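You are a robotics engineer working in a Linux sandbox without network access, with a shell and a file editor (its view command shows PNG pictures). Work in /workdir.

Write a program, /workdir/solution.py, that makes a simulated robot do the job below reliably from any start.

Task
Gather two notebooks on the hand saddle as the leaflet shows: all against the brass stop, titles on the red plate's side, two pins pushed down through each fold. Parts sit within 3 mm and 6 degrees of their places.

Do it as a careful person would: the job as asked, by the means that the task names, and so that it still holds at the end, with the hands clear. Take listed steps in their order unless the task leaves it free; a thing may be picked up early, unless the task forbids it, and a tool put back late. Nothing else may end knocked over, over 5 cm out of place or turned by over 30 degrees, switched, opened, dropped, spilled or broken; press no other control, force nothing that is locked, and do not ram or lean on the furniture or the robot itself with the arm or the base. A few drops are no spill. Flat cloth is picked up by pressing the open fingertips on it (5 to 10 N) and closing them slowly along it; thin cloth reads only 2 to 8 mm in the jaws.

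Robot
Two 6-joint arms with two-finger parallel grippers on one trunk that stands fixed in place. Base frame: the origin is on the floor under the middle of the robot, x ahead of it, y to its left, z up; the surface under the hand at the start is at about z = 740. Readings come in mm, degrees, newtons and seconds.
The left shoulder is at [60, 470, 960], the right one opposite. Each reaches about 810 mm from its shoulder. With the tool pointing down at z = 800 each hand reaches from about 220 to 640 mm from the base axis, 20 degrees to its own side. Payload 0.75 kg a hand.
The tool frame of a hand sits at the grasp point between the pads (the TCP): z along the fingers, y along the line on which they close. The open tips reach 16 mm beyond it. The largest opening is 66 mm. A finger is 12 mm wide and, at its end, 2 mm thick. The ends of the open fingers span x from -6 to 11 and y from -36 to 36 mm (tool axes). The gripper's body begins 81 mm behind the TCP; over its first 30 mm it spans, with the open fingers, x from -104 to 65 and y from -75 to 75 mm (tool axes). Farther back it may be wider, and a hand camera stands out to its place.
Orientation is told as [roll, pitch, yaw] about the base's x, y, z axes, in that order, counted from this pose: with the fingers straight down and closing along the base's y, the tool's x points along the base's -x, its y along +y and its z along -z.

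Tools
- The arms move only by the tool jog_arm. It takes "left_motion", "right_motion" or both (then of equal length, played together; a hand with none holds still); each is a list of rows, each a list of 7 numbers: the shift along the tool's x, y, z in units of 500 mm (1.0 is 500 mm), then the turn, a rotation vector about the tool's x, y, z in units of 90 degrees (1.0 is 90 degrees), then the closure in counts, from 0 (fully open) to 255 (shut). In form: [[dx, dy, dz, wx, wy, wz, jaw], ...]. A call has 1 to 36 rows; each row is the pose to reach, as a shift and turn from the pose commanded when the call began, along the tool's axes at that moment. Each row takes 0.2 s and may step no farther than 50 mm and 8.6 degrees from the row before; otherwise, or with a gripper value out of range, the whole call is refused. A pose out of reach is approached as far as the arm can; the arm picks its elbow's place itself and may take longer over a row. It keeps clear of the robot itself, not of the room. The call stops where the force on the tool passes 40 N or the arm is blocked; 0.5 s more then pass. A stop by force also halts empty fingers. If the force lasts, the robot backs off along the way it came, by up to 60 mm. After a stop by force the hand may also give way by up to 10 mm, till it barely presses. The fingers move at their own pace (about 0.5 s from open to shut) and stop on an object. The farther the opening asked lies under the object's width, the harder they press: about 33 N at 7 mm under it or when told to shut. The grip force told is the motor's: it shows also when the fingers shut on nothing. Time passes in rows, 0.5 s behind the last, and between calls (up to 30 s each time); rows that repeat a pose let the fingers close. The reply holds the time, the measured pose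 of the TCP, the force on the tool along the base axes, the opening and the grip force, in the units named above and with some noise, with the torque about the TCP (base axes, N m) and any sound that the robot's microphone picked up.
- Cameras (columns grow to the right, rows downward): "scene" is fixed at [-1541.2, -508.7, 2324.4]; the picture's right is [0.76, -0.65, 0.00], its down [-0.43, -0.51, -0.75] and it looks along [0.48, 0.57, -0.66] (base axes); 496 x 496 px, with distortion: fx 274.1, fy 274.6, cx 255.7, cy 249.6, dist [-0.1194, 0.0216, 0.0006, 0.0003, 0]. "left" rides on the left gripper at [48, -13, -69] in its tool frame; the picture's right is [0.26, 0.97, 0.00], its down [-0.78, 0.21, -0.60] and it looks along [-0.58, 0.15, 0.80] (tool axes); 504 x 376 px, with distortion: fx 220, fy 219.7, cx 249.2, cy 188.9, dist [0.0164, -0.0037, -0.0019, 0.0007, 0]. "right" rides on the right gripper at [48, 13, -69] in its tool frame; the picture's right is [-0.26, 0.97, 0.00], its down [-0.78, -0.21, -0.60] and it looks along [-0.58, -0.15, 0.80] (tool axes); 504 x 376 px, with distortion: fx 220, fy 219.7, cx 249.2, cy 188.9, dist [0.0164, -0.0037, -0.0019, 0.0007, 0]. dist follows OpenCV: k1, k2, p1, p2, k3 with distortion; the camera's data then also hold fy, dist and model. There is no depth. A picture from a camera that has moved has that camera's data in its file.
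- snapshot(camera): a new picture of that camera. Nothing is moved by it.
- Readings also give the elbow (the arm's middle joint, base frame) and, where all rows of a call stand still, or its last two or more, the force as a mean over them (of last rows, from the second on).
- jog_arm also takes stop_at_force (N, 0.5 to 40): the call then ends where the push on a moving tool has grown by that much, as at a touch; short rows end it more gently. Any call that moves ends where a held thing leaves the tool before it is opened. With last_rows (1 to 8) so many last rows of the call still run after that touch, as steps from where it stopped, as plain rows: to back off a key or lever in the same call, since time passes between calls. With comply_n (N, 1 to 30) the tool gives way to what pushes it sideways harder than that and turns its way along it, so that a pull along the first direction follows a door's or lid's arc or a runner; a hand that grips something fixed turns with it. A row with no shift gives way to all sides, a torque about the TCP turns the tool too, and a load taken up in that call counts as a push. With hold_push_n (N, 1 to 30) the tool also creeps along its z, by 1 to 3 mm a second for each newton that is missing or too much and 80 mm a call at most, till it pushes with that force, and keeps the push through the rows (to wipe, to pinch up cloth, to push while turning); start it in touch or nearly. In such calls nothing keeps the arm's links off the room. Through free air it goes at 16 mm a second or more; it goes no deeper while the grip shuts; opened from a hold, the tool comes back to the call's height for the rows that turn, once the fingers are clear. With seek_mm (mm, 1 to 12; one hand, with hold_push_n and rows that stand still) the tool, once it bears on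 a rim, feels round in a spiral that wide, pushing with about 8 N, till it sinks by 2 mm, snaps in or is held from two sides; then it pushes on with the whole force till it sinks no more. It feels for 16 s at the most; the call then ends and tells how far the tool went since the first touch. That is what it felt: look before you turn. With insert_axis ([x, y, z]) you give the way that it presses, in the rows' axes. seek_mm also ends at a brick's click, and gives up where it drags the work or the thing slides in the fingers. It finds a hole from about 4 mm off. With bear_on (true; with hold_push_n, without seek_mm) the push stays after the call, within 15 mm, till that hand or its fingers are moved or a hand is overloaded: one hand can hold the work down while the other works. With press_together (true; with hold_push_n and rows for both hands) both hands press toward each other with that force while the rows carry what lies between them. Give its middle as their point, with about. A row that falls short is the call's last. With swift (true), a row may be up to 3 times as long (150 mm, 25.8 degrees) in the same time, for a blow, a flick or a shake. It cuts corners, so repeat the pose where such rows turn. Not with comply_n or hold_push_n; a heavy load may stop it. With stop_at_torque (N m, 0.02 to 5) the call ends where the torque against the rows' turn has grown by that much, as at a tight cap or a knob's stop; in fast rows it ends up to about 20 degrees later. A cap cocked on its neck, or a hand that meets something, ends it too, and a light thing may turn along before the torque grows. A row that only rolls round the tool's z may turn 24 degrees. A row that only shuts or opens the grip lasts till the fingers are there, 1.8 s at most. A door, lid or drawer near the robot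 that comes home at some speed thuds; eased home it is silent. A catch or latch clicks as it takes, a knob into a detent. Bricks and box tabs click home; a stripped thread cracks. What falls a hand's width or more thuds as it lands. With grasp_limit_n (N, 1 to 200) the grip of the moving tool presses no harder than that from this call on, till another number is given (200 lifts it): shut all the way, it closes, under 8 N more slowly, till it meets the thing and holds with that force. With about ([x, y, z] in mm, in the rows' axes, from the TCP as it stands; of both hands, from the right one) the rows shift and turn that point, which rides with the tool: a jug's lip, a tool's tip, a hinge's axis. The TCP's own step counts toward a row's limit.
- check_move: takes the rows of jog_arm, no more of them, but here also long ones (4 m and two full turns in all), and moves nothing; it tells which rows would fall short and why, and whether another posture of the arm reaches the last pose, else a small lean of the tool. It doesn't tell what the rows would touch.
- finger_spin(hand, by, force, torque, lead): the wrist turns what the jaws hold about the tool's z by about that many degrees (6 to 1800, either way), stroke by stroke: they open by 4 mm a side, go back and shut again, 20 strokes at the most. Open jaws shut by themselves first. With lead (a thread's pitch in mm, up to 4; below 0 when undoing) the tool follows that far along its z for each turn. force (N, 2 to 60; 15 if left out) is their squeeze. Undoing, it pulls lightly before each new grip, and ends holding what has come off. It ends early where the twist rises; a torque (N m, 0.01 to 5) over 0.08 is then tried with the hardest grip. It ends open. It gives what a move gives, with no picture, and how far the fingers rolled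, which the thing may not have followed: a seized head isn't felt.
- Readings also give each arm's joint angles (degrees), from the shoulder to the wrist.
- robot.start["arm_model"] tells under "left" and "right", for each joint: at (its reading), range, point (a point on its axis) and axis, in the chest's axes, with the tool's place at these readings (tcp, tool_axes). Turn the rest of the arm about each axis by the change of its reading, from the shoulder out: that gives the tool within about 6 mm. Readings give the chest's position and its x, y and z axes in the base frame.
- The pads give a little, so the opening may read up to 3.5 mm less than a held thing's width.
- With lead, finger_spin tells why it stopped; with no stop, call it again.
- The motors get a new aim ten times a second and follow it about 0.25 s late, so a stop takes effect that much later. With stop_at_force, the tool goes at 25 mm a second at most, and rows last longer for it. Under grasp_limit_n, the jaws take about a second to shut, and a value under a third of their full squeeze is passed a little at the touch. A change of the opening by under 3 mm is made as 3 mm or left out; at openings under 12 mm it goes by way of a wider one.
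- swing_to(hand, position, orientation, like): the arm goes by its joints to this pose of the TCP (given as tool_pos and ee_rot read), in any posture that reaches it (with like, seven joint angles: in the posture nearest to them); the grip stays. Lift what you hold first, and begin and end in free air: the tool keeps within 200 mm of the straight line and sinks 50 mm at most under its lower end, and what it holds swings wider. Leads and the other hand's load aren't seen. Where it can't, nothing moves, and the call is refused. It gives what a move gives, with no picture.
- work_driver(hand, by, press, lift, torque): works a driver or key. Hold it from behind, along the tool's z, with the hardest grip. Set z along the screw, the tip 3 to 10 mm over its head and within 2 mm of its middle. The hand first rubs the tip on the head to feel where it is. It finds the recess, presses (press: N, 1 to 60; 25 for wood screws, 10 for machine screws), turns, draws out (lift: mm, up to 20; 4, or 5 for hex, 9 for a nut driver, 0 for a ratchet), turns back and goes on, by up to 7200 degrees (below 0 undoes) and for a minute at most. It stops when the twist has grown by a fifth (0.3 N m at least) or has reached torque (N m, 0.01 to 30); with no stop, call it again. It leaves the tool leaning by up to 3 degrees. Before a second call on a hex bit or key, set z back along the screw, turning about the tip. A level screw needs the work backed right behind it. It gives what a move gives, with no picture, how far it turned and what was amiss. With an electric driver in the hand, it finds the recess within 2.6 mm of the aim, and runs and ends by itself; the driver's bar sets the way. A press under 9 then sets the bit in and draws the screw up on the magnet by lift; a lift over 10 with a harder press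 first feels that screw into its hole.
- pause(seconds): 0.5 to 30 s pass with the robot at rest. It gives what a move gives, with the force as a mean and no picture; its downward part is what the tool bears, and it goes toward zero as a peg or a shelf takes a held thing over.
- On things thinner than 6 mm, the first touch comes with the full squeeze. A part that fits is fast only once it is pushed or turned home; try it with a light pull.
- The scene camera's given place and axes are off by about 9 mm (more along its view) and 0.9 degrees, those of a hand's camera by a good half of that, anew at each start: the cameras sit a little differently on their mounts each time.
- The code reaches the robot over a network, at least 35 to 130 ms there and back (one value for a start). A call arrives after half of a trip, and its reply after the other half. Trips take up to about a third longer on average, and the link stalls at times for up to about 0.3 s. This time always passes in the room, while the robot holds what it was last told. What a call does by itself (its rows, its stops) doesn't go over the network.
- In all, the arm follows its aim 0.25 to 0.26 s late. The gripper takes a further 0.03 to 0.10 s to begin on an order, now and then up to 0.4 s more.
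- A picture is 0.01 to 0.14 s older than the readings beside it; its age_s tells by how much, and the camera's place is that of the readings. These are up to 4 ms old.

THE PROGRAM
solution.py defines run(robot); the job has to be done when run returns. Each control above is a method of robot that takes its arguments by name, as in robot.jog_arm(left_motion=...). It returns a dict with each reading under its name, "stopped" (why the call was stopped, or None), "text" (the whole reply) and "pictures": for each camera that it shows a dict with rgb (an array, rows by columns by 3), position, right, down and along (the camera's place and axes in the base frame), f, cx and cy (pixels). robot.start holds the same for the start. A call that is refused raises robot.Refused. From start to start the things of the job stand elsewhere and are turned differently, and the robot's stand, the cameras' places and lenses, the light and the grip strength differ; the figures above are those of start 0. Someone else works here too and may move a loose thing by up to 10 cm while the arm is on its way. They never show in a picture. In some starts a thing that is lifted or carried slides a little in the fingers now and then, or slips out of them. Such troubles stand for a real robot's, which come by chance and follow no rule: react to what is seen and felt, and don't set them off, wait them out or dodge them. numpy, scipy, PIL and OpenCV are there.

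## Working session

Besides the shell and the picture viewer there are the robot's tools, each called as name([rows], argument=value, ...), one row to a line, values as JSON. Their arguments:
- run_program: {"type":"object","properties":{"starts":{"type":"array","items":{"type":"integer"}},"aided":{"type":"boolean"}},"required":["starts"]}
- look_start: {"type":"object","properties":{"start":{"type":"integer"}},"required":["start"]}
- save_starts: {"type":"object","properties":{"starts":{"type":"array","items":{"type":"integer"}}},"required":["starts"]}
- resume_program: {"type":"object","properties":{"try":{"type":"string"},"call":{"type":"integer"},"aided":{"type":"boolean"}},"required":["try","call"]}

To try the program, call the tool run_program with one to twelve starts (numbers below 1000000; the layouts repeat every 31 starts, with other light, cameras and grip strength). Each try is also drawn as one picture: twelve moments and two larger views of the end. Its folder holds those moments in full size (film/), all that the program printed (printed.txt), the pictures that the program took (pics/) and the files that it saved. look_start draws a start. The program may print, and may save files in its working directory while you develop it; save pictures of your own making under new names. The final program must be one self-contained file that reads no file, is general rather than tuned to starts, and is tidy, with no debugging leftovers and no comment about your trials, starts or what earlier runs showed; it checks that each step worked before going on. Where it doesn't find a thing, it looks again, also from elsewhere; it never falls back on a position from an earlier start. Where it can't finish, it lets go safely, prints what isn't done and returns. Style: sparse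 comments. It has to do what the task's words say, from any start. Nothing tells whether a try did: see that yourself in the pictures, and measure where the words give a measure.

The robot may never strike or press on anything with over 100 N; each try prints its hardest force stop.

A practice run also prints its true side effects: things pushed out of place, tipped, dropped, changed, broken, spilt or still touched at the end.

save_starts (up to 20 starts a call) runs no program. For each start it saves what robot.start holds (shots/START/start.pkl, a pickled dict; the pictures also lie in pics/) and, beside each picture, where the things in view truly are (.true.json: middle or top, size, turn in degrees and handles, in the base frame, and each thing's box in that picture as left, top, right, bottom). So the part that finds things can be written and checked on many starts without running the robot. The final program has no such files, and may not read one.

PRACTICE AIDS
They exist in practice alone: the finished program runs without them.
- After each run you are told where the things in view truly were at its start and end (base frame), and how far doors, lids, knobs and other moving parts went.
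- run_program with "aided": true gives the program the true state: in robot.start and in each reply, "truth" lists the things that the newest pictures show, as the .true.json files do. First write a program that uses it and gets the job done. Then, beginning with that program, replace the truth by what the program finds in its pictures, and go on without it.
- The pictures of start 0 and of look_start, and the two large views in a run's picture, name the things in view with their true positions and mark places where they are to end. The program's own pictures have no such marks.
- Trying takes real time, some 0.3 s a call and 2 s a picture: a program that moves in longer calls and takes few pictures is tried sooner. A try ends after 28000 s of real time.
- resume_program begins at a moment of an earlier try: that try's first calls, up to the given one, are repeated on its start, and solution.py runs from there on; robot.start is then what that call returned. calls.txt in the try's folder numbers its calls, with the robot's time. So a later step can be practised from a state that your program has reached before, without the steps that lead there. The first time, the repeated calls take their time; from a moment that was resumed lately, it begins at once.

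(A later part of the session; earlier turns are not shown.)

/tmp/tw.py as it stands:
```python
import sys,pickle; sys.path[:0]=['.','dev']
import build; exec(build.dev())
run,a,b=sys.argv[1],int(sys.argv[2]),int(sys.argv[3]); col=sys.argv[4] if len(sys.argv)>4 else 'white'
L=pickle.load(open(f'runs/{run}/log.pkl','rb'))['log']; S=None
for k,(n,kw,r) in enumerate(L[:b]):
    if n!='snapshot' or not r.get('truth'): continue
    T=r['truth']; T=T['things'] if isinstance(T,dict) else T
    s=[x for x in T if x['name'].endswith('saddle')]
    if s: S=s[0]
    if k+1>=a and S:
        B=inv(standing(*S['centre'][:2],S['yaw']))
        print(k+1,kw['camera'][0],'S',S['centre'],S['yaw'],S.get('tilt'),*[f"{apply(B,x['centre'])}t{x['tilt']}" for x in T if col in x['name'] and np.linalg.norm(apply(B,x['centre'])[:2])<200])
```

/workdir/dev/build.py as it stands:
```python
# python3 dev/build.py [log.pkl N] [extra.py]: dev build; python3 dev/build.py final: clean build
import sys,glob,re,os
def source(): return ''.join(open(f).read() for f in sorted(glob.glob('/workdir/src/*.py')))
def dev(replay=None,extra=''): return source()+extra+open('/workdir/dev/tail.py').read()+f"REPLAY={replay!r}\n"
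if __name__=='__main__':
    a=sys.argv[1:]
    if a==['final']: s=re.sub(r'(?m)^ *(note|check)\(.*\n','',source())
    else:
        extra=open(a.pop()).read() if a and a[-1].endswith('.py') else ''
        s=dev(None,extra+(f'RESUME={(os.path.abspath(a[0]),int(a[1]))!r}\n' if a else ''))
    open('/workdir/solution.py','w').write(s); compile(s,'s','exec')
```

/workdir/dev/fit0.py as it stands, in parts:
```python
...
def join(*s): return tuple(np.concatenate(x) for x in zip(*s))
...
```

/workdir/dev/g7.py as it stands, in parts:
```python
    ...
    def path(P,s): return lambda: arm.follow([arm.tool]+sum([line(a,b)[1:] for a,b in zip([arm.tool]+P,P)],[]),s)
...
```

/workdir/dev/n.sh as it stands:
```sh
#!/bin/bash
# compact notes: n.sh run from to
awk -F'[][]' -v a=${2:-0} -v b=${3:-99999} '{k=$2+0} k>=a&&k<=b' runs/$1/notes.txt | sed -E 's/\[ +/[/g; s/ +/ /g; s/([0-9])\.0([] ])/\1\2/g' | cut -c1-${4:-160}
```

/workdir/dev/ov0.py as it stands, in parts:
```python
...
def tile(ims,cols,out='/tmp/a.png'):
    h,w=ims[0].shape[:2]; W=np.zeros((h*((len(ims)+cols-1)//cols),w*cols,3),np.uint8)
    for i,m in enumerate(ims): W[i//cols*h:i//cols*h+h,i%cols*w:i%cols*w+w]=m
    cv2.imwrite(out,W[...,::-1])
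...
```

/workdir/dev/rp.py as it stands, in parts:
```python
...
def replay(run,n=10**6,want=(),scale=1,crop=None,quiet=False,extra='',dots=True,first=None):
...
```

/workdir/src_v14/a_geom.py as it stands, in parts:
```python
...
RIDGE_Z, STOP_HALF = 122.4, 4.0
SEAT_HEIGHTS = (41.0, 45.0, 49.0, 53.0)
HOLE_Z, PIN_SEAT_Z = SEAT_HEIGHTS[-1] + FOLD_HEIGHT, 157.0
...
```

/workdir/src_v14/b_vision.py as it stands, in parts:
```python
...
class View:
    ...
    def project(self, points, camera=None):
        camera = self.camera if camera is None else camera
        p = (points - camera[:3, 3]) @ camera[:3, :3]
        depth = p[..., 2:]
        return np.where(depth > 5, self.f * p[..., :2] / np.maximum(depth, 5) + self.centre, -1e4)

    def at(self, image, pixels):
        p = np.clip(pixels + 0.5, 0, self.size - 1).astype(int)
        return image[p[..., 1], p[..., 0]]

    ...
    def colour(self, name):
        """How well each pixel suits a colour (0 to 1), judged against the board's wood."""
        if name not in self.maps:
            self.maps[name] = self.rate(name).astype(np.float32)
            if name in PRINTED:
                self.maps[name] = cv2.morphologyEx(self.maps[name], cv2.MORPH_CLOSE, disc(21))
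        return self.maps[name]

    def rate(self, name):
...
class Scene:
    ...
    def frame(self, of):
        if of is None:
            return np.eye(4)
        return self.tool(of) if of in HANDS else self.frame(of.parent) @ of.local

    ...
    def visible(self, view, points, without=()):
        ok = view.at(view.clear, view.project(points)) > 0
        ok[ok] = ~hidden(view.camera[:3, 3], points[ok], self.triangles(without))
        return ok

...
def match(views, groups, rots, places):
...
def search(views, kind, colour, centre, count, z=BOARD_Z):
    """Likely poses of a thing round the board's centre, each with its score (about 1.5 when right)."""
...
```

```bash
cd /workdir; cat > /tmp/g1.py <<'EOF'
import re,glob,numpy as np
rows=[];drags=[]
for f in sorted(glob.glob('runs/04[7-9]_*/notes.txt')+glob.glob('runs/05*_*/notes.txt')):
    last=None;prev=None;d=[]
    for l in open(f):
        m=re.match(r'\[(\d+)\] pick (\w+) sup(\S+)/.*est\[\s*(\S+).*true\[\s*(\S+)',l)
        if m and m[2]!='red': prev=last; last=(int(m[1]),m[2],float(m[3]),abs(float(m[4]))-74,abs(float(m[5]))-74)
        m=re.match(r'\[(\d+)\] drag (\S+) \[\s*(\S+)',l)
        if m: d.append((float(m[2]),float(m[3])))
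        if 'pushed gap' in l:
            rows.append((f[5:-10],)+last)
            if len(d)>=2: drags.append((last[1],d[-2][0],prev[4],abs(d[-1][1]-d[-2][1]),last[4]))
for c in 'white yellow blue teal purple'.split():
    r=[x for x in rows if x[2]==c]; e=np.array([x[4]-x[5] for x in r])
    print(c,len(r),'err mean %.2f sd %.2f'%(e.mean(),e.std()),[(x[0],x[1],x[3],round(x[4],1),round(x[5],1)) for x in r if abs(x[4]-x[5])>1.9])
    D=np.array([x[1:] for x in drags if x[0]==c and x[2]>20])
    for lo,hi in ((0,6),(6,8),(8,10),(10,30)):
        k=(D[:,0]>=lo)&(D[:,0]<hi)
        if k.any(): print('   open',lo,hi,'n',k.sum(),'short>2: %d'%(D[k,3]>2).sum(),'moved-gap %.1f'%np.median(D[k,2]-D[k,1]),'left',np.sort(D[k,3])[::-1][:8].round())
EOF
python3 /tmp/g1.py; sed -n 480,560p src/b_vision.py; cat dev/rp.py
```

```text
white 72 err mean 0.15 sd 1.48 [('051_start138', 195, 1.0, 2.9, 10.4), ('051_start138', 205, 1.0, 2.1, 10.4)]
   open 0 6 n 2 short>2: 1 moved-gap -7.4 left [23.  0.]
   open 6 8 n 11 short>2: 5 moved-gap 0.2 left [40. 14.  6.  3.  2.  1.  1.  0.]
   open 8 10 n 14 short>2: 0 moved-gap 1.4 left [2. 1. 1. 1. 0. 0. 0. 0.]
   open 10 30 n 12 short>2: 2 moved-gap 2.0 left [35.  5.  1.  1.  1.  1.  0.  0.]
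yellow 87 err mean -0.23 sd 1.33 [('051_start119', 226, 0.91, 4.8, 9.4), ('051_start130', 167, 1.0, 3.4, 7.8), ('051_start130', 176, 1.0, 3.3, 7.8), ('051_start130', 183, 1.0, 3.4, 8.0), ('051_start130', 190, 1.0, 3.1, 8.0), ('051_start130', 197, 1.0, 3.2, 8.0), ('055_start132', 188, 1.0, 3.9, 7.0)]
   open 0 6 n 5 short>2: 2 moved-gap 1.3 left [33. 25.  1.  0.  0.]
   open 6 8 n 20 short>2: 12 moved-gap 0.9 left [34. 33. 33. 32. 32. 28. 22. 22.]
   open 8 10 n 16 short>2: 9 moved-gap 0.8 left [33. 33. 33. 32. 22. 18. 15.  8.]
   open 10 30 n 20 short>2: 6 moved-gap 1.4 left [33. 33. 22. 21. 21.  5.  1.  1.]
blue 76 err mean -0.01 sd 0.45 []
   open 0 6 n 4 short>2: 2 moved-gap 1.6 left [32. 32.  0. -1.]
   open 6 8 n 17 short>2: 11 moved-gap 0.6 left [40. 33. 33. 33. 33. 32. 32. 32.]
   open 8 10 n 18 short>2: 6 moved-gap 0.4 left [33. 33. 33. 16.  4.  2.  1.  0.]
   open 10 30 n 20 short>2: 9 moved-gap 1.4 left [33. 33. 33. 33. 20.  9.  5.  4.]
teal 34 err mean -0.73 sd 1.44 [('051_start130', 437, 0.67, 1.7, 5.1), ('051_start142', 451, 0.78, 5.0, 8.3), ('051_start142', 458, 0.89, 5.2, 7.8), ('051_start142', 465, 0.86, 4.3, 7.4), ('051_start142', 472, 0.83, 5.7, 7.8), ('055_start123', 426, 0.75, 1.3, 6.0), ('055_start131', 365, 0.9, 1.2, 5.1)]
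   open 0 6 n 1 short>2: 0 moved-gap -1.3 left [0.]
   open 6 8 n 8 short>2: 5 moved-gap 0.6 left [18. 17.  8.  6.  2.  1.  0.  0.]
   open 8 10 n 6 short>2: 1 moved-gap 1.1 left [32.  1.  1.  0.  0. -1.]
   open 10 30 n 6 short>2: 3 moved-gap -0.2 left [13.  8.  5.  1.  1.  0.]
purple 33 err mean -0.06 sd 0.45 []
   open 0 6 n 2 short>2: 1 moved-gap 0.6 left [18.  0.]
   open 6 8 n 7 short>2: 3 moved-gap 0.1 left [33. 33. 10.  0. -0. -1. -1.]
   open 8 10 n 12 short>2: 4 moved-gap 0.5 left [33. 32. 32. 18.  1.  1.  0.  0.]
   open 10 30 n 5 short>2: 1 moved-gap 0.4 left [33.  0.  0.  0. -1.]
        points = apply(self.frame(self.things[0]), grid(np.arange(-405, 406, 15), np.arange(-145, 146, 15), [0]))
        tones = view.at(view.tone, view.project(points[self.visible(view, points)]))
        tones = tones[wooden(tones)]
        if len(tones) > 40:
            self.wood[view.hand] = np.r_[np.median(tones[:, :2], 0), np.percentile(tones[:, 2], 60)]
        view.wood, view.maps = self.wood.get(view.hand, np.array([10.0, -21, 528])), {}

    def colour_share(self, view, thing, points, colour):
        """Mean suitability of the visible ones among a thing's points, and their share."""
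        points = apply(self.frame(thing), points)
        seen = points[self.visible(view, points)]
        return (view.at(view.colour(colour), view.project(seen)).mean() if len(seen) else 0.0), len(seen) / len(points)

    def near_flank(self, view, x, offsets, depths):
        """Pixels on the cover's side that faces the camera, by their way from the hole at x, and the scale there."""
        frame, points = self.frame(self.things[1]) @ shift(x, 0, HOLE_Z - FOLD_HEIGHT), leaf_points(offsets, depths)
        eye = apply(inv(frame), view.camera[:3, 3])
        return view.project(apply(frame, points[points[:, 1] * eye[1] > 0])), view.f / np.linalg.norm(eye - points[0])

    def notch(self, view, x):
        """How far along the ridge the cover's dark hole is seen from x; None if it does not show."""
        offsets = np.arange(-8, 8.1, 0.25)
        pixels = self.near_flank(view, x, offsets, (0, 0.5, 1, 1.5))[0].astype(np.float32).reshape(len(offsets), -1, 2)
        light = cv2.remap(view.image.max(2), pixels[..., 0], pixels[..., 1], cv2.INTER_CUBIC).mean(1)
        dark = gaussian_filter1d(np.maximum(1 - light / max(np.median(light), 1), 0), 4) * (abs(offsets) < 4.6)
        return offsets[dark.argmax()] if dark.max() > 0.25 and view.at(view.clear, pixels[16:-16]).all() else None

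    def shaft_outside(self, view, x, depth):
        """Whether a pin's shaft shows in front of the cover, down to this depth under the hole at x."""
        pixels, scale = self.near_flank(view, x, [0], np.linspace(5, np.clip(depth, 6, 16), 8))
        across = unit(pixels[-1] - pixels[0])[::-1] * (-1, 1) * scale
        pixels = pixels + np.arange(-11, 11.1, 0.5)[:, None, None] * across
        hue = np.where(view.at(view.clear, pixels), view.at(view.tone[..., 0], pixels), np.nan)
        left, right = np.nan_to_num(hue[6:-6] - hue[:-12]), np.nan_to_num(hue[6:-6] - hue[12:])
        streak = np.percentile(np.minimum(abs(left), abs(right)) * (left * right > 0), (25, 50), 1).max(1)
        note("outside", streak.round()) if streak[1] > 24 else 0
        return (streak > (16, 27)).all()

    def judge_facing(self, view, thing):
        """Adds to the evidence that the title or the red plate lies on the thing's -y side."""
        if thing.kind == "saddle":
            points, normal, colour = grid(np.arange(-138, -55, 4), (-44, -48, -52), [12.7]), (0, 0, 1), "plate"
        else:
            points, normal, colour = leaf_points(np.arange(35, 57, 3), np.arange(18, 54, 5)), (0, -0.94, 0.34), "label"
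            points = points[points[:, 1] < 0] - (0, 0.5, 0)
        for sign, side in ((1, np.eye(4)), (-1, turn(2, 180))):
            sight = apply(inv(self.frame(thing) @ side), view.camera[:3, 3]) - points.mean(0)
            clarity = min(max(unit(sight) @ normal - 0.15, 0) * 600 / np.linalg.norm(sight), 1)
            shown, share = np.array([self.colour_share(view, thing, apply(side @ shift(x), points), colour)
                                     for x in (0, -24, -12, 12)]).T
            evidence = (share * ramp(shown, 0.3, 0.6)).max() - 0.6 * share[0] * ramp(-shown.max(), -0.3, -0.1)
            thing.facing = np.clip(thing.facing + sign * clarity * evidence, -2.5, 2.5)


# ---------------------------------------------------------------- finding things

def leaf_points(xs, depths):
    """Points on both outer faces of a fold, by their depth under the ridge."""
    g = grid(xs, (-1, 1), depths)
    return np.c_[g[:, 0], g[:, 1] * (1.1 + g[:, 2] * SLOPE), FOLD_HEIGHT - g[:, 2]]


def template(kind, colour):
    """Groups of points with the colour that they should show and their weight."""
    if kind == "saddle":
        g = grid((-145, -100, -55, 55, 100, 145), (-1, 1), (15, 60, 100))
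        stop = grid([0], (-1, 1), (8, 35, 60, 85, 110))
        rim = np.r_[grid(np.linspace(-150, 150, 9), [0], [RIDGE_Z]), grid(np.linspace(-150, 150, 7), (-55, 55), [5]),
                    grid((-165, 165), (-35, 0, 35), [5])]
        return [(np.c_[g[:, 0], g[:, 1] * g[:, 2] * SLOPE, RIDGE_Z - g[:, 2]], colour, 0.6),
                (np.c_[stop[:, 0], stop[:, 1] * (2 + stop[:, 2] * SLOPE), 144 - stop[:, 2]], "brass", 0.8),
                (rim, "edge", 0.6)]
    if kind == "pin":
        head = np.array([(0, 0, -2), (0, 0, -8), (0, 0, -14), (4, 0, -8), (-4, 0, -8), (0, 4, -8), (0, -4, -8)], float)
        return [(head, "red", 1.6), (np.c_[ring(24, 6), np.full(6, -8)], "red", -0.6)]
    rim = np.r_[leaf_points((-70, 70), (15, 43, 70)), leaf_points((-50, -17, 17, 50), [FOLD_HEIGHT]),
                grid((-50, -17, 17, 50), [0], [FOLD_HEIGHT])]
    beyond = np.r_[leaf_points((-84, 84), (10, 45, 80)), grid((-50, 0, 50), [0], [FOLD_HEIGHT + 22])]
    return [(leaf_points((-64, -32, 0, 32, 64), (7, 43, 79)), colour, 1.3), (rim, "edge", 0.7), (beyond, colour, -0.5)]


# offline replay from the last saved state: [SRC=src_v9] [CROP=n] python3 dev/rp.py scale cols RUN call... [RUN call...] -> overlays
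import sys,os,glob,pickle; sys.path[:0]=['/workdir','/workdir/dev']
import build; from ov0 import tile
if os.environ.get('SRC'): build.source=lambda:''.join(open(f).read() for f in sorted(glob.glob(f'/workdir/{os.environ["SRC"]}/*.py')))
def replay(run,n=10**6,want=(),scale=1,crop=None,quiet=False,extra='',dots=True,first=None):
    log=f'/workdir/runs/{run}/log.pkl'; first=min(want) if first is None and want else first
    if first:
        ks=[k for k in pickle.load(open(log,'rb')).get('states',{}) if k<first]
        if ks: extra+=f'RESUME={(log,max(ks))!r}\n'
    G={}; exec(build.dev((log,n),extra),G); ims={}; np=G['np']; cv2=G['cv2']
    if quiet: G['note']=lambda *a:None
    lk=G['Job'].look
    def look(job,arm,thing=None,*a,**k):
        v=lk(job,arm,thing,*a,**k); sc=job.scene; c=len(G['REC'].log); G['JOB']=job; G['VIEW']=v
        if c in want:
            P=sc.outline(v,[t for t in sc.things if t.tracked or t is thing]).points; px=v.project(P); im=(v.image+(1-v.clear[...,None])*(0,0,40)).clip(0,255).astype(np.uint8)
            if crop:
                a=np.clip(v.project(G["apply"](sc.frame(thing),(0,0,-35*(thing.kind=="pin")))).astype(int)-crop//2,0,v.size-crop); im=im[a[1]:a[1]+crop,a[0]:a[0]+crop]; px=px-a
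            im=cv2.resize(im,None,fx=scale,fy=scale,interpolation=cv2.INTER_CUBIC)
            for a in px if dots else (): cv2.circle(im,tuple(((a+.5)*scale*16-8).astype(int)),18,(255,0,255),-1,cv2.LINE_AA,4)
            im=np.ascontiguousarray(im[::-1,::-1]); cv2.putText(im,str(c),(5,20),0,.6,(255,255,0),2); ims[c]=im
        return v
    G['Job'].look=look; G['run'](None)
    return G,[ims[c] for c in want if c in ims]
if __name__=='__main__':
    a=sys.argv; ims=[]; jobs=[]
    for x in a[3:]:
        if 'start' in x: jobs.append((x,[]))
        else: jobs[-1][1].append(int(x))
    for run,want in jobs: ims+=replay(run,max(want),want,float(a[1]),quiet=not os.environ.get('LOUD'),crop=int(os.environ.get('CROP',0)))[1]
    if ims: tile(ims,int(a[2]))
```

```bash
cd /workdir; dev/n.sh 055_start132 134 200 140 | grep -v "facing\|OVERSH"; dev/n.sh 055_start131 232 263 140 | grep -v "facing\|OVERSH"; python3 /tmp/tw.py 055_start132 134 200 yellow | cut -c1-120 | awk 'NR%2'
```

```text
[136] left yellow sup1.00/50 S0.70/94 est[-107.4 -0 88] rpy[-0 -0 -0] true[-107 0 88] y0 t0
[136] slide plan yellow section left 0.1 along-28 across-0 off4 cam+1
[138] pick yellow sup0.98/52 S0.81/109 est[-107.7 0.1 88] rpy[-0.1 0 0] true[-107 0 88] y0 t0
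[140] pick yellow sup1.00/72 S0.92/84 est[-107.8 0 88] rpy[-0 -0 0] true[-107 0 88] y0 t0
[141] drag 10.7 [4.2 1.2 76.2]
[142] drag 10.1 [38.4 1.7 77] 33.8 [-16.2 10.1 3.6] [26.3 49.8 49.2 28.3 70.3 112]
[145] pick yellow sup1.00/42 S0.82/160 est[-107.1 0.1 88] rpy[-0.1 -0 -0] true[-107 0 88] y0 t0
[145] pushed gap 33.1
[147] pick yellow sup1.00/72 S0.93/86 est[-107.5 0.1 88] rpy[-0.1 -0 0] true[-107 0 88] y0 t0
[150] drag 7.8 [3 1.1 79.8]
[151] drag 4.9 [36.1 1.8 83.9] 33.5 [-11.7 9.1 6.1] [26.3 49.6 48.1 27.7 71.7 112.5]
[154] pick yellow sup1.00/42 S0.83/161 est[-107.1 0.2 88] rpy[-0.1 -0 -0] true[-107 0 88] y0 t0
[154] pushed gap 33.1
[156] pick yellow sup1.00/73 S0.93/85 est[-107.4 0.1 88] rpy[-0.1 -0 -0] true[-107 0 88] y0 t0
[157] drag 5.5 [4.8 1.4 83.5]
[158] drag 4.6 [39.1 1.7 84.4] 33.4 [-14.5 10.1 4.9] [26.5 49.3 48.7 27.9 70.8 112.1]
[161] pick yellow sup1.00/43 S0.80/161 est[-106.9 0.2 88] rpy[-0.1 -0 -0] true[-107 0 88] y0 t0
[161] pushed gap 32.9
[163] pick yellow sup1.00/71 S0.92/85 est[-107.2 0.1 87.9] rpy[-0.1 -0 -0] true[-107 0 88] y0 t0
[165] drag 7.5 [3.5 1.4 80]
[166] drag 6.1 [34.3 2.4 83.1] 33.2 [-20.7 14.2 7.4] [26.1 49.3 48.8 27.8 71.2 112.2]
[169] pick yellow sup1.00/45 S0.77/161 est[-95.1 0.2 88] rpy[-0.1 -0 0] true[-95 0 88] y0 t0
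[169] pushed gap 21.1
[171] pick yellow sup1.00/72 S0.93/92 est[-95.2 0.2 87.9] rpy[-0.1 0 -0] true[-95 0 88] y0 t0
[173] drag 8.7 [2.8 1.3 78.4]
[174] drag 8.7 [22.9 1.7 78.3] 21.2 [-14.6 9.6 4.9] [26.2 49.5 49.3 27.7 70.6 112.1]
[177] pick yellow sup1.00/49 S0.75/162 est[-82 0.2 88] rpy[-0.1 -0 -0] true[-82 0 88] y0 t0
[177] pushed gap 8.0
[177] slide plan yellow section left 1.3 along-28 across-0 off4 cam-1
[179] pick yellow sup1.00/45 S0.87/115 est[-78.7 0.1 88] rpy[0 -0 -0.1] true[-82 0 88] y0 t0
[181] pick yellow sup1.00/55 S0.78/100 est[-80 0.1 88.1] rpy[-0 -0 -0] true[-82 0 88] y0 t0
[184] drag 9.9 [4.8 -1.3 77.9]
[185] drag 9.9 [11.7 -0.7 77.8] 5.9 [-13.7 9.8 2.8] [27.1 52.3 43.3 27 74.3 -66.3]
[188] pick yellow sup1.00/43 S0.88/123 est[-77.9 -0 88] rpy[0.1 0 -0] true[-81 0 88] y0 t0
[188] pushed gap 3.9
[190] pick yellow sup1.00/56 S0.81/100 est[-79.9 0.1 88.1] rpy[-0 -0 -0] true[-81 0 88] y0 t0
[195] drag 9 [5.3 -0.9 79.3]
[196] drag 9 [12.7 -0.9 79] 5.9 [-16.5 9.9 0.6] [27.1 52 43.8 27.3 73.7 -66.5]
[199] pick yellow sup0.98/42 S0.86/131 est[-73.5 0.1 88] rpy[-0 -0 0] true[-74 0 88] y0 t0
[199] pushed gap -0.5
[199] plan yellow section 1 right 5.6 False SPINE along30 across-0 off-4 cam-1 [0 0 22.5 179.7 -170.5 -0.8]
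[232] left blue sup1.00/52 S0.83/93 est[106.7 0.2 92] rpy[-0.1 -0 0] true[107.1 -1.3 92] y0 t0
[232] slide plan blue section right 0.1 along20 across-0 off-5 cam-1
[234] pick blue sup1.00/58 S0.97/104 est[107.2 0.1 92] rpy[-0 -0 0] true[107.1 -1.3 92] y0 t0
[236] pick blue sup0.99/75 S0.99/77 est[107.2 0.1 92.1] rpy[-0 -0 0] true[107.1 -1.3 92] y0 t0
[237] drag 10.3 [-4.8 0.6 75.7]
[238] drag 9.9 [-40.6 0.9 76.5] 33.2 [-12.8 -11.9 2.5] [37.7 50.7 44.1 16.7 74 128.8]
[241] pick blue sup1.00/48 S0.90/125 est[106.9 -0 92] rpy[-0 0 0] true[107.1 -0.3 92] y0 t0
[241] pushed gap 32.9
[243] pick blue sup1.00/74 S0.97/78 est[107 0 92] rpy[0 0 0] true[107.1 -0.3 92] y0 t0
[245] drag 9.4 [-3.7 0.4 76.3]
[246] drag 7.8 [-37.4 1.2 78.9] 33 [-17.5 -15.3 5.9] [37.5 49.6 45.8 16.6 73.2 128.5]
[249] pick blue sup1.00/48 S0.89/144 est[106.9 0 92] rpy[-0 0 0] true[107.1 -0.3 92] y0 t0
[249] pushed gap 32.9
[251] pick blue sup1.00/76 S0.99/79 est[106.8 0 92] rpy[0 0 0] true[107.1 -0.3 92] y0 t0
[252] drag 6.9 [-1.7 0.5 80.6]
[253] drag 5.3 [-34.7 1.4 82.6] 32.8 [-15 -13.3 5] [37.3 49.4 45.4 16.6 74.1 128.4]
[256] pick blue sup1.00/48 S0.88/144 est[107.4 0 92] rpy[-0 0 0] true[107.1 -0.3 92] y0 t0
[256] pushed gap 33.4
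[258] pick blue sup1.00/77 S0.99/78 est[107.5 0 92] rpy[0 0 0] true[107.1 -0.3 92] y0 t0
[259] drag 7.6 [-3.4 1.2 79.6]
[260] drag 7.4 [-37.1 1.1 79.2] 33.5 [-16.1 -15.6 4.4] [37.5 49.7 45.5 16.5 73.6 128.3]
[263] pick blue sup1.00/57 S0.94/141 est[74.1 0.1 92] rpy[-0.1 0 -0] true[74.1 -0.4 92] y0 t0
[263] pushed gap 0.1
[263] plan blue section -1 left 1.3 True LEAF along40 across-20 off65 cam-1 [0 0 180 -106 -0 56]
136 l S [560.0, 42.0, 824.0] -90.0 0 [-107.0    0.0   88.0]t0
140 l S [560.0, 42.0, 824.0] -90.0 0 [-107.0    0.0   88.0]t0
147 l S [560.0, 42.0, 824.0] -90.0 0 [-107.0    0.0   88.0]t0
156 l S [560.0, 42.0, 824.0] -90.0 0 [-107.0    0.0   88.0]t0
163 l S [560.0, 42.0, 824.0] -90.0 0 [-107.0    0.0   88.0]t0
171 l S [561.0, 42.0, 824.0] -90.0 0 [-95.0   0.0  88.0]t0
179 l S [561.0, 42.0, 824.0] -90.0 0 [-82.0   0.0  88.0]t0
188 l S [561.0, 42.0, 824.0] -90.0 0 [-81.0   0.0  88.0]t0
199 l S [561.0, 42.0, 824.0] -90.0 0 [-74.0   0.0  88.0]t0
```

```bash
cd /workdir; cat > /tmp/g2.py <<'EOF'
import re,glob,numpy as np
D=[]
for f in sorted(glob.glob('runs/04[7-9]_*/notes.txt')+glob.glob('runs/05*_*/notes.txt')):
    last=None;prev=None;d=[];n=0
    for l in open(f):
        if 'slide plan' in l: n=0; ac=int(re.search(r'across(-?\d+)',l)[1]) if 'across' in l else 0
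        m=re.match(r'\[(\d+)\] pick (\w+) sup(\S+)/.*est\[\s*(\S+).*true\[\s*(\S+)',l)
        if m and m[2]!='red': prev=last; last=(int(m[1]),m[2],float(m[3]),abs(float(m[4]))-74,abs(float(m[5]))-74)
        m=re.match(r'\[(\d+)\] drag (\S+) \[\s*(\S+)\s+(\S+)\s+(\S+)\]',l)
        if m: d.append([float(x) for x in m.groups()[1:]])
        if 'pushed gap' in l and len(d)>=2:
            D.append((last[1],n,prev[4],d[-2][0],d[-1][0],d[-1][3]-d[-2][3],abs(d[-1][1]-d[-2][1]),last[4],abs(ac))); n+=1
for name,sel in (('white',lambda c:c=='white'),('upper',lambda c:c!='white')):
    X=np.array([x[1:] for x in D if sel(x[0])]); print(name)
    for lo,hi in ((2,6),(6,12),(12,26),(26,30.5),(30.5,31.5),(31.5,32.5),(32.5,33.5),(33.5,36),(36,70)):
        k=(X[:,1]>=lo)&(X[:,1]<hi); Y=X[k]
        if k.any(): print('  gap',lo,hi,'n',k.sum(),'stuck',(Y[:,6]>Y[:,1]-1.5).sum(),'partial',((Y[:,6]<=Y[:,1]-1.5)&(Y[:,6]>2)).sum(),'ok',(Y[:,6]<=2).sum())
X=np.array([x[1:] for x in D if x[2]>20])
for lo,hi in ((-9,-1),(-1,0),(0,1),(1,2),(2,3),(3,9)):
    Y=X[(X[:,4]>=lo)&(X[:,4]<hi)]; print('rise',lo,hi,len(Y),'stuck',(Y[:,6]>Y[:,1]-1.5).sum(),'ok',(Y[:,6]<=2).sum())
for n in range(5):
    Y=X[X[:,0]==n]; print('attempt',n,len(Y),'stuck',(Y[:,6]>Y[:,1]-1.5).sum(),'ok',(Y[:,6]<=2).sum())
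EOF
python3 /tmp/g2.py
```

```text
white
  gap 2 6 n 8 stuck 3 partial 0 ok 6
  gap 6 12 n 1 stuck 1 partial 0 ok 0
  gap 12 26 n 34 stuck 1 partial 4 ok 29
  gap 26 30.5 n 10 stuck 0 partial 3 ok 7
  gap 30.5 31.5 n 1 stuck 0 partial 0 ok 1
  gap 33.5 36 n 3 stuck 0 partial 2 ok 1
  gap 36 70 n 2 stuck 0 partial 2 ok 0
upper
  gap 2 6 n 21 stuck 12 partial 0 ok 9
  gap 6 12 n 21 stuck 12 partial 1 ok 8
  gap 12 26 n 35 stuck 13 partial 10 ok 12
  gap 26 30.5 n 12 stuck 1 partial 4 ok 7
  gap 30.5 31.5 n 17 stuck 0 partial 2 ok 15
  gap 31.5 32.5 n 41 stuck 4 partial 8 ok 29
  gap 32.5 33.5 n 46 stuck 23 partial 5 ok 18
  gap 33.5 36 n 22 stuck 2 partial 7 ok 13
  gap 36 70 n 12 stuck 0 partial 8 ok 4
rise -9 -1 9 stuck 0 ok 7
rise -1 0 61 stuck 2 ok 53
rise 0 1 60 stuck 6 ok 42
rise 1 2 36 stuck 11 ok 14
rise 2 3 17 stuck 10 ok 2
rise 3 9 18 stuck 6 ok 4
attempt 0 156 stuck 17 ok 104
attempt 1 29 stuck 11 ok 10
attempt 2 12 stuck 6 ok 5
attempt 3 7 stuck 1 ok 3
attempt 4 2 stuck 0 ok 1
```

```bash
cd /workdir; cat >> /tmp/g2.py <<'EOF'
for c in 'white yellow blue teal purple'.split():
    print(c,' '.join(f"{x[2]:.0f}>{x[7]:.0f}(n{x[1]} o{x[3]:.0f} r{x[5]:.0f} a{x[8]})" for x in D if x[0]==c and x[7]>2))
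EOF
python3 /tmp/g2.py | tail -5
```

```text
white 34>2(n0 o6 r1 a0) 30>6(n0 o6 r2 a12) 47>40(n0 o8 r9 a30) 40>35(n1 o10 r10 a30) 35>23(n2 o4 r-0 a30) 21>14(n3 o6 r-1 a30) 14>14(n4 o0 r-2 a30) 14>12(n0 o11 r10 a30) 12>10(n1 o5 r4 a30) 10>10(n2 o8 r5 a30) 19>2(n0 o9 r3 a18) 2>2(n1 o8 r1 a18) 4>3(n0 o12 r11 a30) 28>3(n0 o7 r2 a0) 26>5(n0 o11 r1 a0)
yellow 31>22(n0 o7 r2 a0) 22>22(n1 o9 r2 a0) 32>8(n0 o9 r-1 a0) 29>22(n0 o6 r2 a0) 22>18(n1 o9 r4 a0) 18>18(n2 o8 r3 a0) 18>18(n3 o8 r2 a0) 18>17(n4 o6 r2 a0) 17>9(n0 o12 r-0 a0) 9>4(n1 o8 r0 a0) 24>25(n0 o3 r2 a12) 35>34(n0 o8 r1 a18) 34>8(n1 o8 r0 a18) 8>8(n2 o13 r-0 a18) 8>7(n3 o8 r-0 a18) 7>8(n4 o14 r-0 a18) 8>8(n0 o6 r-0 a18) 8>8(n1 o9 r-0 a18) 8>8(n2 o12 r0 a18) 8>8(n3 o12 r0 a18) 8>8(n4 o12 r-0 a18) 22>22(n0 o16 r4 a30) 22>21(n1 o14 r5 a30) 21>21(n2 o17 r0 a30) 21>5(n3 o14 r1 a30) 5>5(n4 o13 r0 a30) 33>32(n0 o8 r4 a0) 32>33(n1 o8 r3 a0) 33>32(n2 o8 r3 a0) 29>28(n0 o7 r3 a18) 28>4(n1 o7 r1 a18) 4>4(n2 o6 r1 a18) 33>33(n0 o8 r1 a0) 30>11(n0 o6 r2 a0) 34>33(n0 o11 r1 a0) 33>33(n1 o6 r2 a0) 32>15(n0 o8 r-0 a0) 15>14(n1 o8 r-0 a0) 35>33(n0 o9 r3 a0) 33>32(n1 o6 r1 a0) 33>33(n0 o11 r1 a0) 33>33(n1 o8 r4 a0) 33>33(n2 o6 r1 a0) 33>21(n3 o8 r3 a0) 21>8(n4 o9 r-0 a0) 8>7(n0 o10 r-0 a0)
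blue 34>9(n0 o11 r1 a0) 38>5(n0 o8 r2 a0) 51>40(n0 o6 r2 a6) 36>33(n0 o8 r3 a0) 33>4(n1 o10 r2 a0) 37>4(n0 o11 r1 a18) 4>4(n1 o13 r0 a18) 4>4(n2 o8 r0 a18) 4>4(n3 o8 r0 a18) 4>4(n4 o7 r-0 a18) 24>2(n0 o8 r10 a6) 2>2(n1 o14 r7 a6) 2>2(n2 o16 r5 a6) 2>2(n3 o14 r1 a6) 32>3(n0 o10 r0 a0) 34>33(n0 o6 r2 a12) 33>33(n1 o6 r2 a12) 33>33(n2 o8 r4 a12) 33>33(n3 o13 r2 a12) 34>20(n0 o11 r0 a0) 20>2(n1 o10 r-0 a0) 33>33(n0 o11 r0 a0) 33>32(n1 o7 r3 a0) 33>32(n0 o5 r1 a0) 32>32(n1 o7 r2 a0) 32>32(n2 o8 r3 a0) 33>33(n0 o10 r-0 a0) 33>16(n1 o10 r-1 a0) 16>16(n2 o8 r1 a0) 16>16(n3 o9 r1 a0) 33>33(n0 o10 r1 a0) 33>33(n1 o9 r3 a0) 33>33(n2 o7 r2 a0) 36>22(n0 o6 r4 a0) 33>32(n0 o6 r1 a12) 32>33(n1 o13 r1 a12) 34>5(n0 o10 r2 a0)
teal 32>17(n0 o6 r1 a0) 37>5(n0 o11 r0 a18) 5>4(n1 o14 r0 a18) 4>3(n2 o8 r0 a18) 3>2(n3 o7 r-0 a18) 23>8(n0 o12 r10 a0) 8>8(n1 o14 r8 a0) 8>7(n2 o15 r6 a0) 7>8(n3 o13 r7 a0) 32>18(n0 o7 r3 a0) 33>32(n0 o10 r2 a0) 31>6(n0 o6 r1 a0) 29>2(n0 o7 r4 a0) 32>13(n0 o12 r1 a0) 13>5(n1 o11 r0 a0) 32>8(n0 o8 r4 a0)
purple 36>32(n0 o10 r3 a18) 32>18(n0 o6 r1 a6) 18>15(n1 o10 r1 a6) 33>33(n0 o9 r1 a12) 33>33(n0 o11 r-0 a0) 33>32(n0 o9 r2 a0) 33>10(n0 o7 r0 a0) 36>33(n0 o8 r-0 a0) 33>18(n1 o9 r0 a0) 18>15(n2 o7 r1 a0) 15>14(n3 o9 r1 a0) 14>13(n4 o7 r0 a0) 34>33(n0 o6 r2 a12)
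```

```bash
cd /workdir; export OMP_NUM_THREADS=1 OPENBLAS_NUM_THREADS=1; cat > /tmp/h1.py <<'EOF'
import sys,os; sys.path[:0]=['/workdir','/workdir/dev']
from rp import *
import numpy as np,cv2
ims=[]
for run,c in (('055_start123',426),('055_start131',365),('051_start130',437),('051_start142',465)):
    os.environ['SRC']='src_v14'
    G,_=replay(run,c,(c,),quiet=True); v=G['VIEW']; job=G['JOB']; sc=job.scene
    p=v.project(G['apply'](sc.frame(job.saddle),(-8,0,100))).astype(int); a=np.clip(p-55,0,v.size-110); cr=lambda m:m[a[1]:a[1]+110,a[0]:a[0]+110]
    t=v.tone-v.wood
    for m in (v.image,*[np.dstack([255*x]*3) for x in (v.colour('blue'),v.rate('teal'))],np.dstack([np.clip(-t[...,0]*3,0,255)]*3)):
        ims.append(np.ascontiguousarray(cv2.resize(cr(m).astype(np.uint8),None,fx=3,fy=3,interpolation=cv2.INTER_CUBIC)[::-1,::-1]))
    for x in (-5.5,-7,-9,-12,-15,-20):
        P=G['leaf_points']([x],np.arange(10,80,6)); P[:,2]+=G['SEAT_HEIGHTS'][3]; px=v.project(G['apply'](sc.frame(job.saddle),P))
        print(run,x,*[np.median(v.at(t,px[k::2] if 0 else px[P[:,1]*s>0]),0).round() for k,s in enumerate((1,-1))])
tile(ims,4)
EOF
timeout 500 python3 /tmp/h1.py 2>&1 | grep -v "^Not\|^The\|GOOD"
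```

```text
055_start123 -5.5 [-20.0  22.0 -95.0] [-14.0  15.0 -74.0]
055_start123 -7 [-30.0  35.0 -72.0] [-23.0  29.0 -54.0]
055_start123 -9 [-31.0  33.0 -69.0] [-25.0  29.0 -53.0]
055_start123 -12 [-29.0  20.0 -85.0] [-18.0  15.0 -62.0]
055_start123 -15 [-29.0  18.0 -80.0] [-16.0  12.0 -54.0]
055_start123 -20 [-31.0  18.0 -75.0] [-13.0  12.0 -48.0]
055_start131 -5.5 [-24.0  26.0 -92.0] [-18.0  18.0 -68.0]
055_start131 -7 [-30.0  34.0 -73.0] [-25.0  29.0 -47.0]
055_start131 -9 [-33.0  28.0 -86.0] [-26.0  27.0 -56.0]
055_start131 -12 [-31.0  18.0 -81.0] [-21.0  15.0 -63.0]
055_start131 -15 [-31.0  19.0 -76.0] [-18.0  13.0 -52.0]
055_start131 -20 [-29.0  18.0 -75.0] [-12.0  13.0 -35.0]
051_start130 -5.5 [ -11.0   -8.0 -102.0] [-19.0  18.0 -72.0]
051_start130 -7 [-13.0  -3.0 -99.0] [-25.0  28.0 -50.0]
051_start130 -9 [-19.0   5.0 -94.0] [-36.0  30.0 -57.0]
051_start130 -12 [-27.0  13.0 -88.0] [-39.0  21.0 -73.0]
051_start130 -15 [-29.0  15.0 -82.0] [-34.0  19.0 -64.0]
051_start130 -20 [-23.0  14.0 -67.0] [-20.0  15.0 -49.0]
051_start142 -5.5 [ 17.0 -44.0 -44.0] [ 16.0 -19.0 -61.0]
051_start142 -7 [ 16.0 -39.0 -44.0] [ 15.0 -26.0 -62.0]
051_start142 -9 [ 10.0 -36.0 -44.0] [ 20.0 -23.0 -60.0]
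051_start142 -12 [  8.0 -32.0 -41.0] [ 13.0 -44.0 -61.0]
051_start142 -15 [  6.0 -25.0 -40.0] [ 18.0 -49.0 -61.0]
051_start142 -20 [ -8.0   2.0 -38.0] [ 18.0 -57.0 -49.0]
```

View /tmp/a.png

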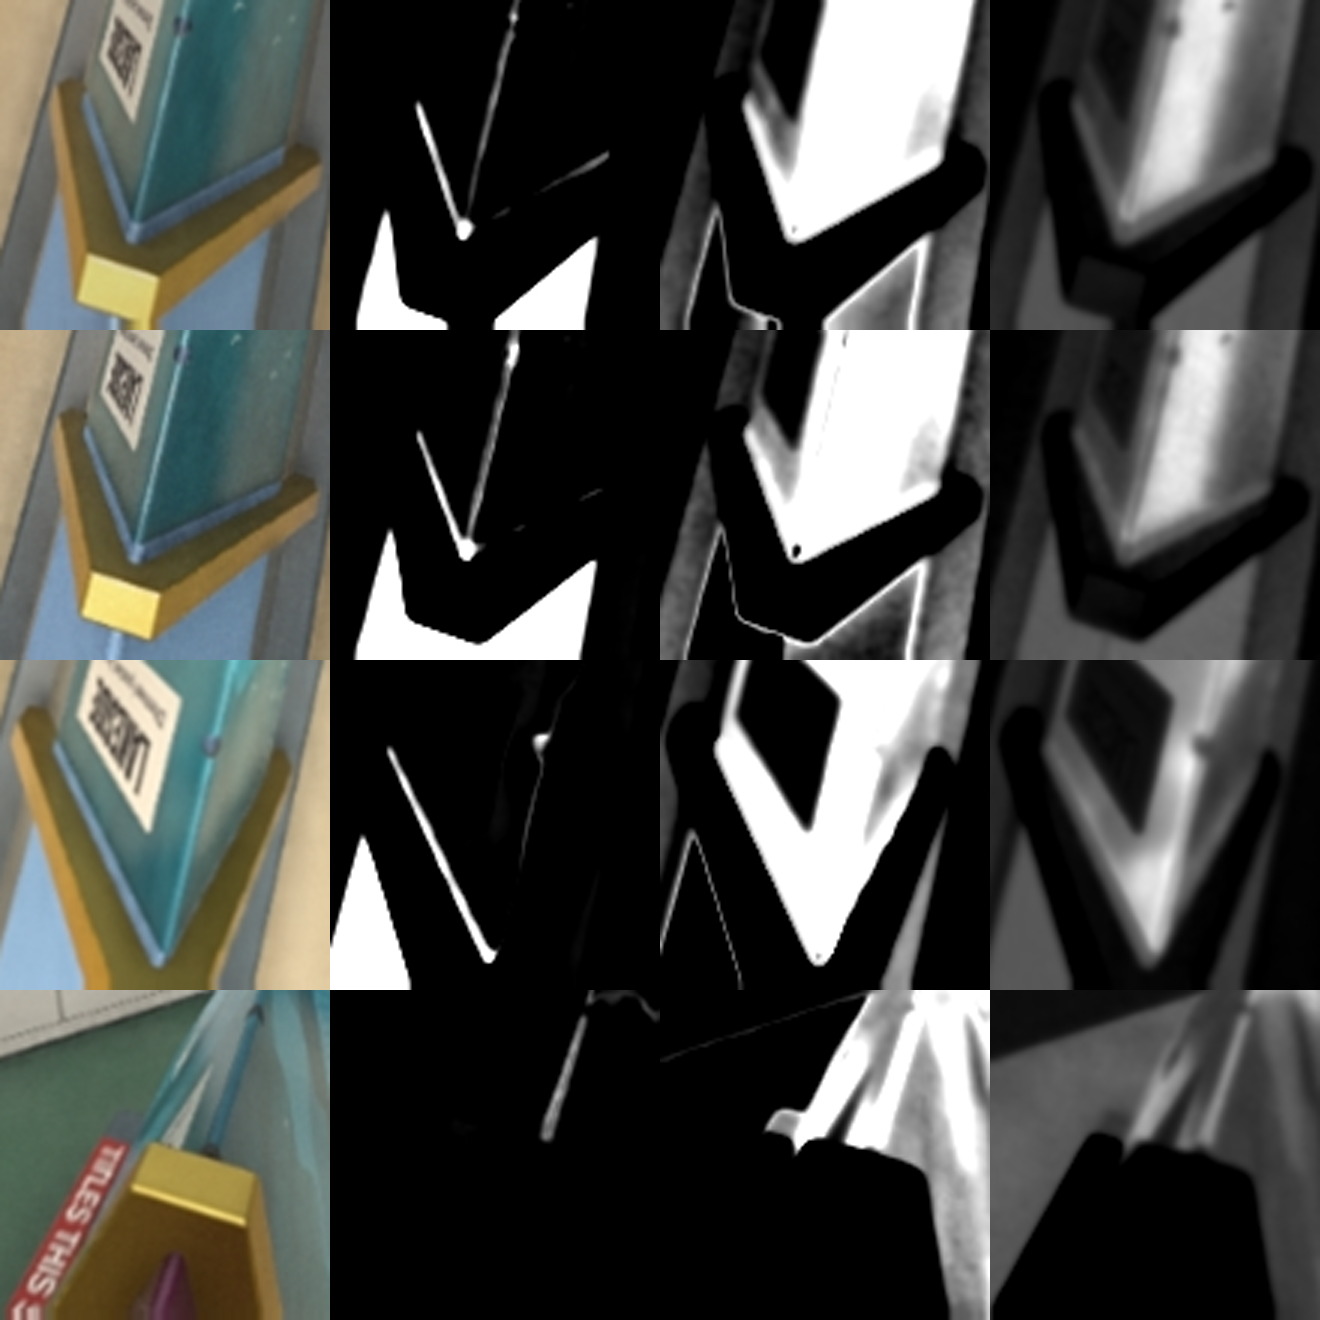

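```bash
cd /workdir; export OMP_NUM_THREADS=1 OPENBLAS_NUM_THREADS=1; cat > /tmp/h2.py <<'EOF'
import sys,os,re,glob; sys.path[:0]=['/workdir','/workdir/dev']
os.environ['SRC']=sys.argv[2]
from rp import *
import numpy as np
for f in sorted(glob.glob(f'runs/{sys.argv[1]}_*/notes.txt')):
    run=f[5:-10]; last=None; todo=[]
    for l in open(f):
        m=re.match(r'\[(\d+)\] pick (\w+) sup(\S+)/.*est\[\s*(\S+).*true\[\s*(\S+)',l)
        if m: last=(int(m[1]),m[2],abs(float(m[4]))-74,abs(float(m[5]))-74)
        if 'pushed gap' in l and last[1]=='teal' and last[2]<3: todo.append(last)
    for c,col,est,true in todo:
        G,_=replay(run,c,(c,),quiet=True); v=G['VIEW']; job=G['JOB']; sc=job.scene; ap=G['apply']
        fold=[t for t in sc.things if t.colour==col][0]
        R=[ap(sc.frame(fold),G['leaf_points']([x],np.arange(6,80,4))) for x in (68.5,67.5,66.5,59)]
        seen=np.all([sc.visible(v,r) for r in R],0); T=np.array([v.at(v.tone[...,1],v.project(r[seen])) for r in R])
        d=T[:3].max(0)-T[3]
        print('RES',run,c,round(est,1),round(true,1),seen.sum(),np.percentile(d,(25,50,75)).round() if seen.any() else '',flush=True)
EOF
(timeout 500 python3 /tmp/h2.py 051 src_v13 2>&1 | grep "RES\|Error" > /tmp/h2a.txt &) ; timeout 500 python3 /tmp/h2.py 055 src_v14 2>&1 | grep "RES\|Error"; sleep 15; cat /tmp/h2a.txt
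```

```text
RES 055_start120 293 0.2 0.2 38 [-4.0 -3.0 -1.0]
RES 055_start121 282 1.0 1.0 38 [-3.0 -1.0 -0.0]
RES 055_start122 312 -0.1 0.1 38 [-11.0  -7.0   1.0]
RES 055_start123 426 1.3 6.0 38 [15.0 18.0 19.0]
RES 055_start126 281 -0.1 -0.7 38 [-5.0 -3.0 -0.0]
RES 055_start128 341 2.7 2.2 38 [1.0 2.0 6.0]
RES 055_start128 349 -0.1 -0.8 38 [-1.0  0.0  2.0]
RES 055_start131 365 1.2 5.1 38 [14.0 16.0 17.0]
RES 055_start132 353 1.1 1.0 38 [-4.0 -3.0 -1.0]
RES 055_start133 448 0.1 0.3 38 [-8.0 -6.0 -4.0]
RES 055_start133 557 -0.9 -0.3 38 [-8.0 -6.0 -4.0]
RES 055_start134 401 -0.3 0.0 38 [-4.0 -3.0 -2.0]
RES 055_start156 390 -0.1 0.0 38 [-5.0 -2.0 -0.0]
RES 055_start158 424 0.7 1.0 38 [-4.0 -2.0 -1.0]
RES 051_start117 413 -0.2 0.7 38 [-3.0  0.0  4.0]
RES 051_start118 325 0.0 0.1 38 [-2.0  0.0  1.0]
RES 051_start119 462 -0.1 0.1 38 [-0.0  2.0  6.0]
RES 051_start129 476 0.9 0.7 0 
RES 051_start130 437 1.7 5.1 38 [-6.0  2.0 13.0]
RES 051_start130 461 1.3 2.2 38 [-8.0 -2.0  3.0]
RES 051_start141 309 0.1 0.1 38 [-6.0 -2.0  1.0]
RES 051_start142 480 -0.2 1.6 0 
RES 051_start147 433 -0.1 0.3 38 [-2.0 -0.0  2.0]
```

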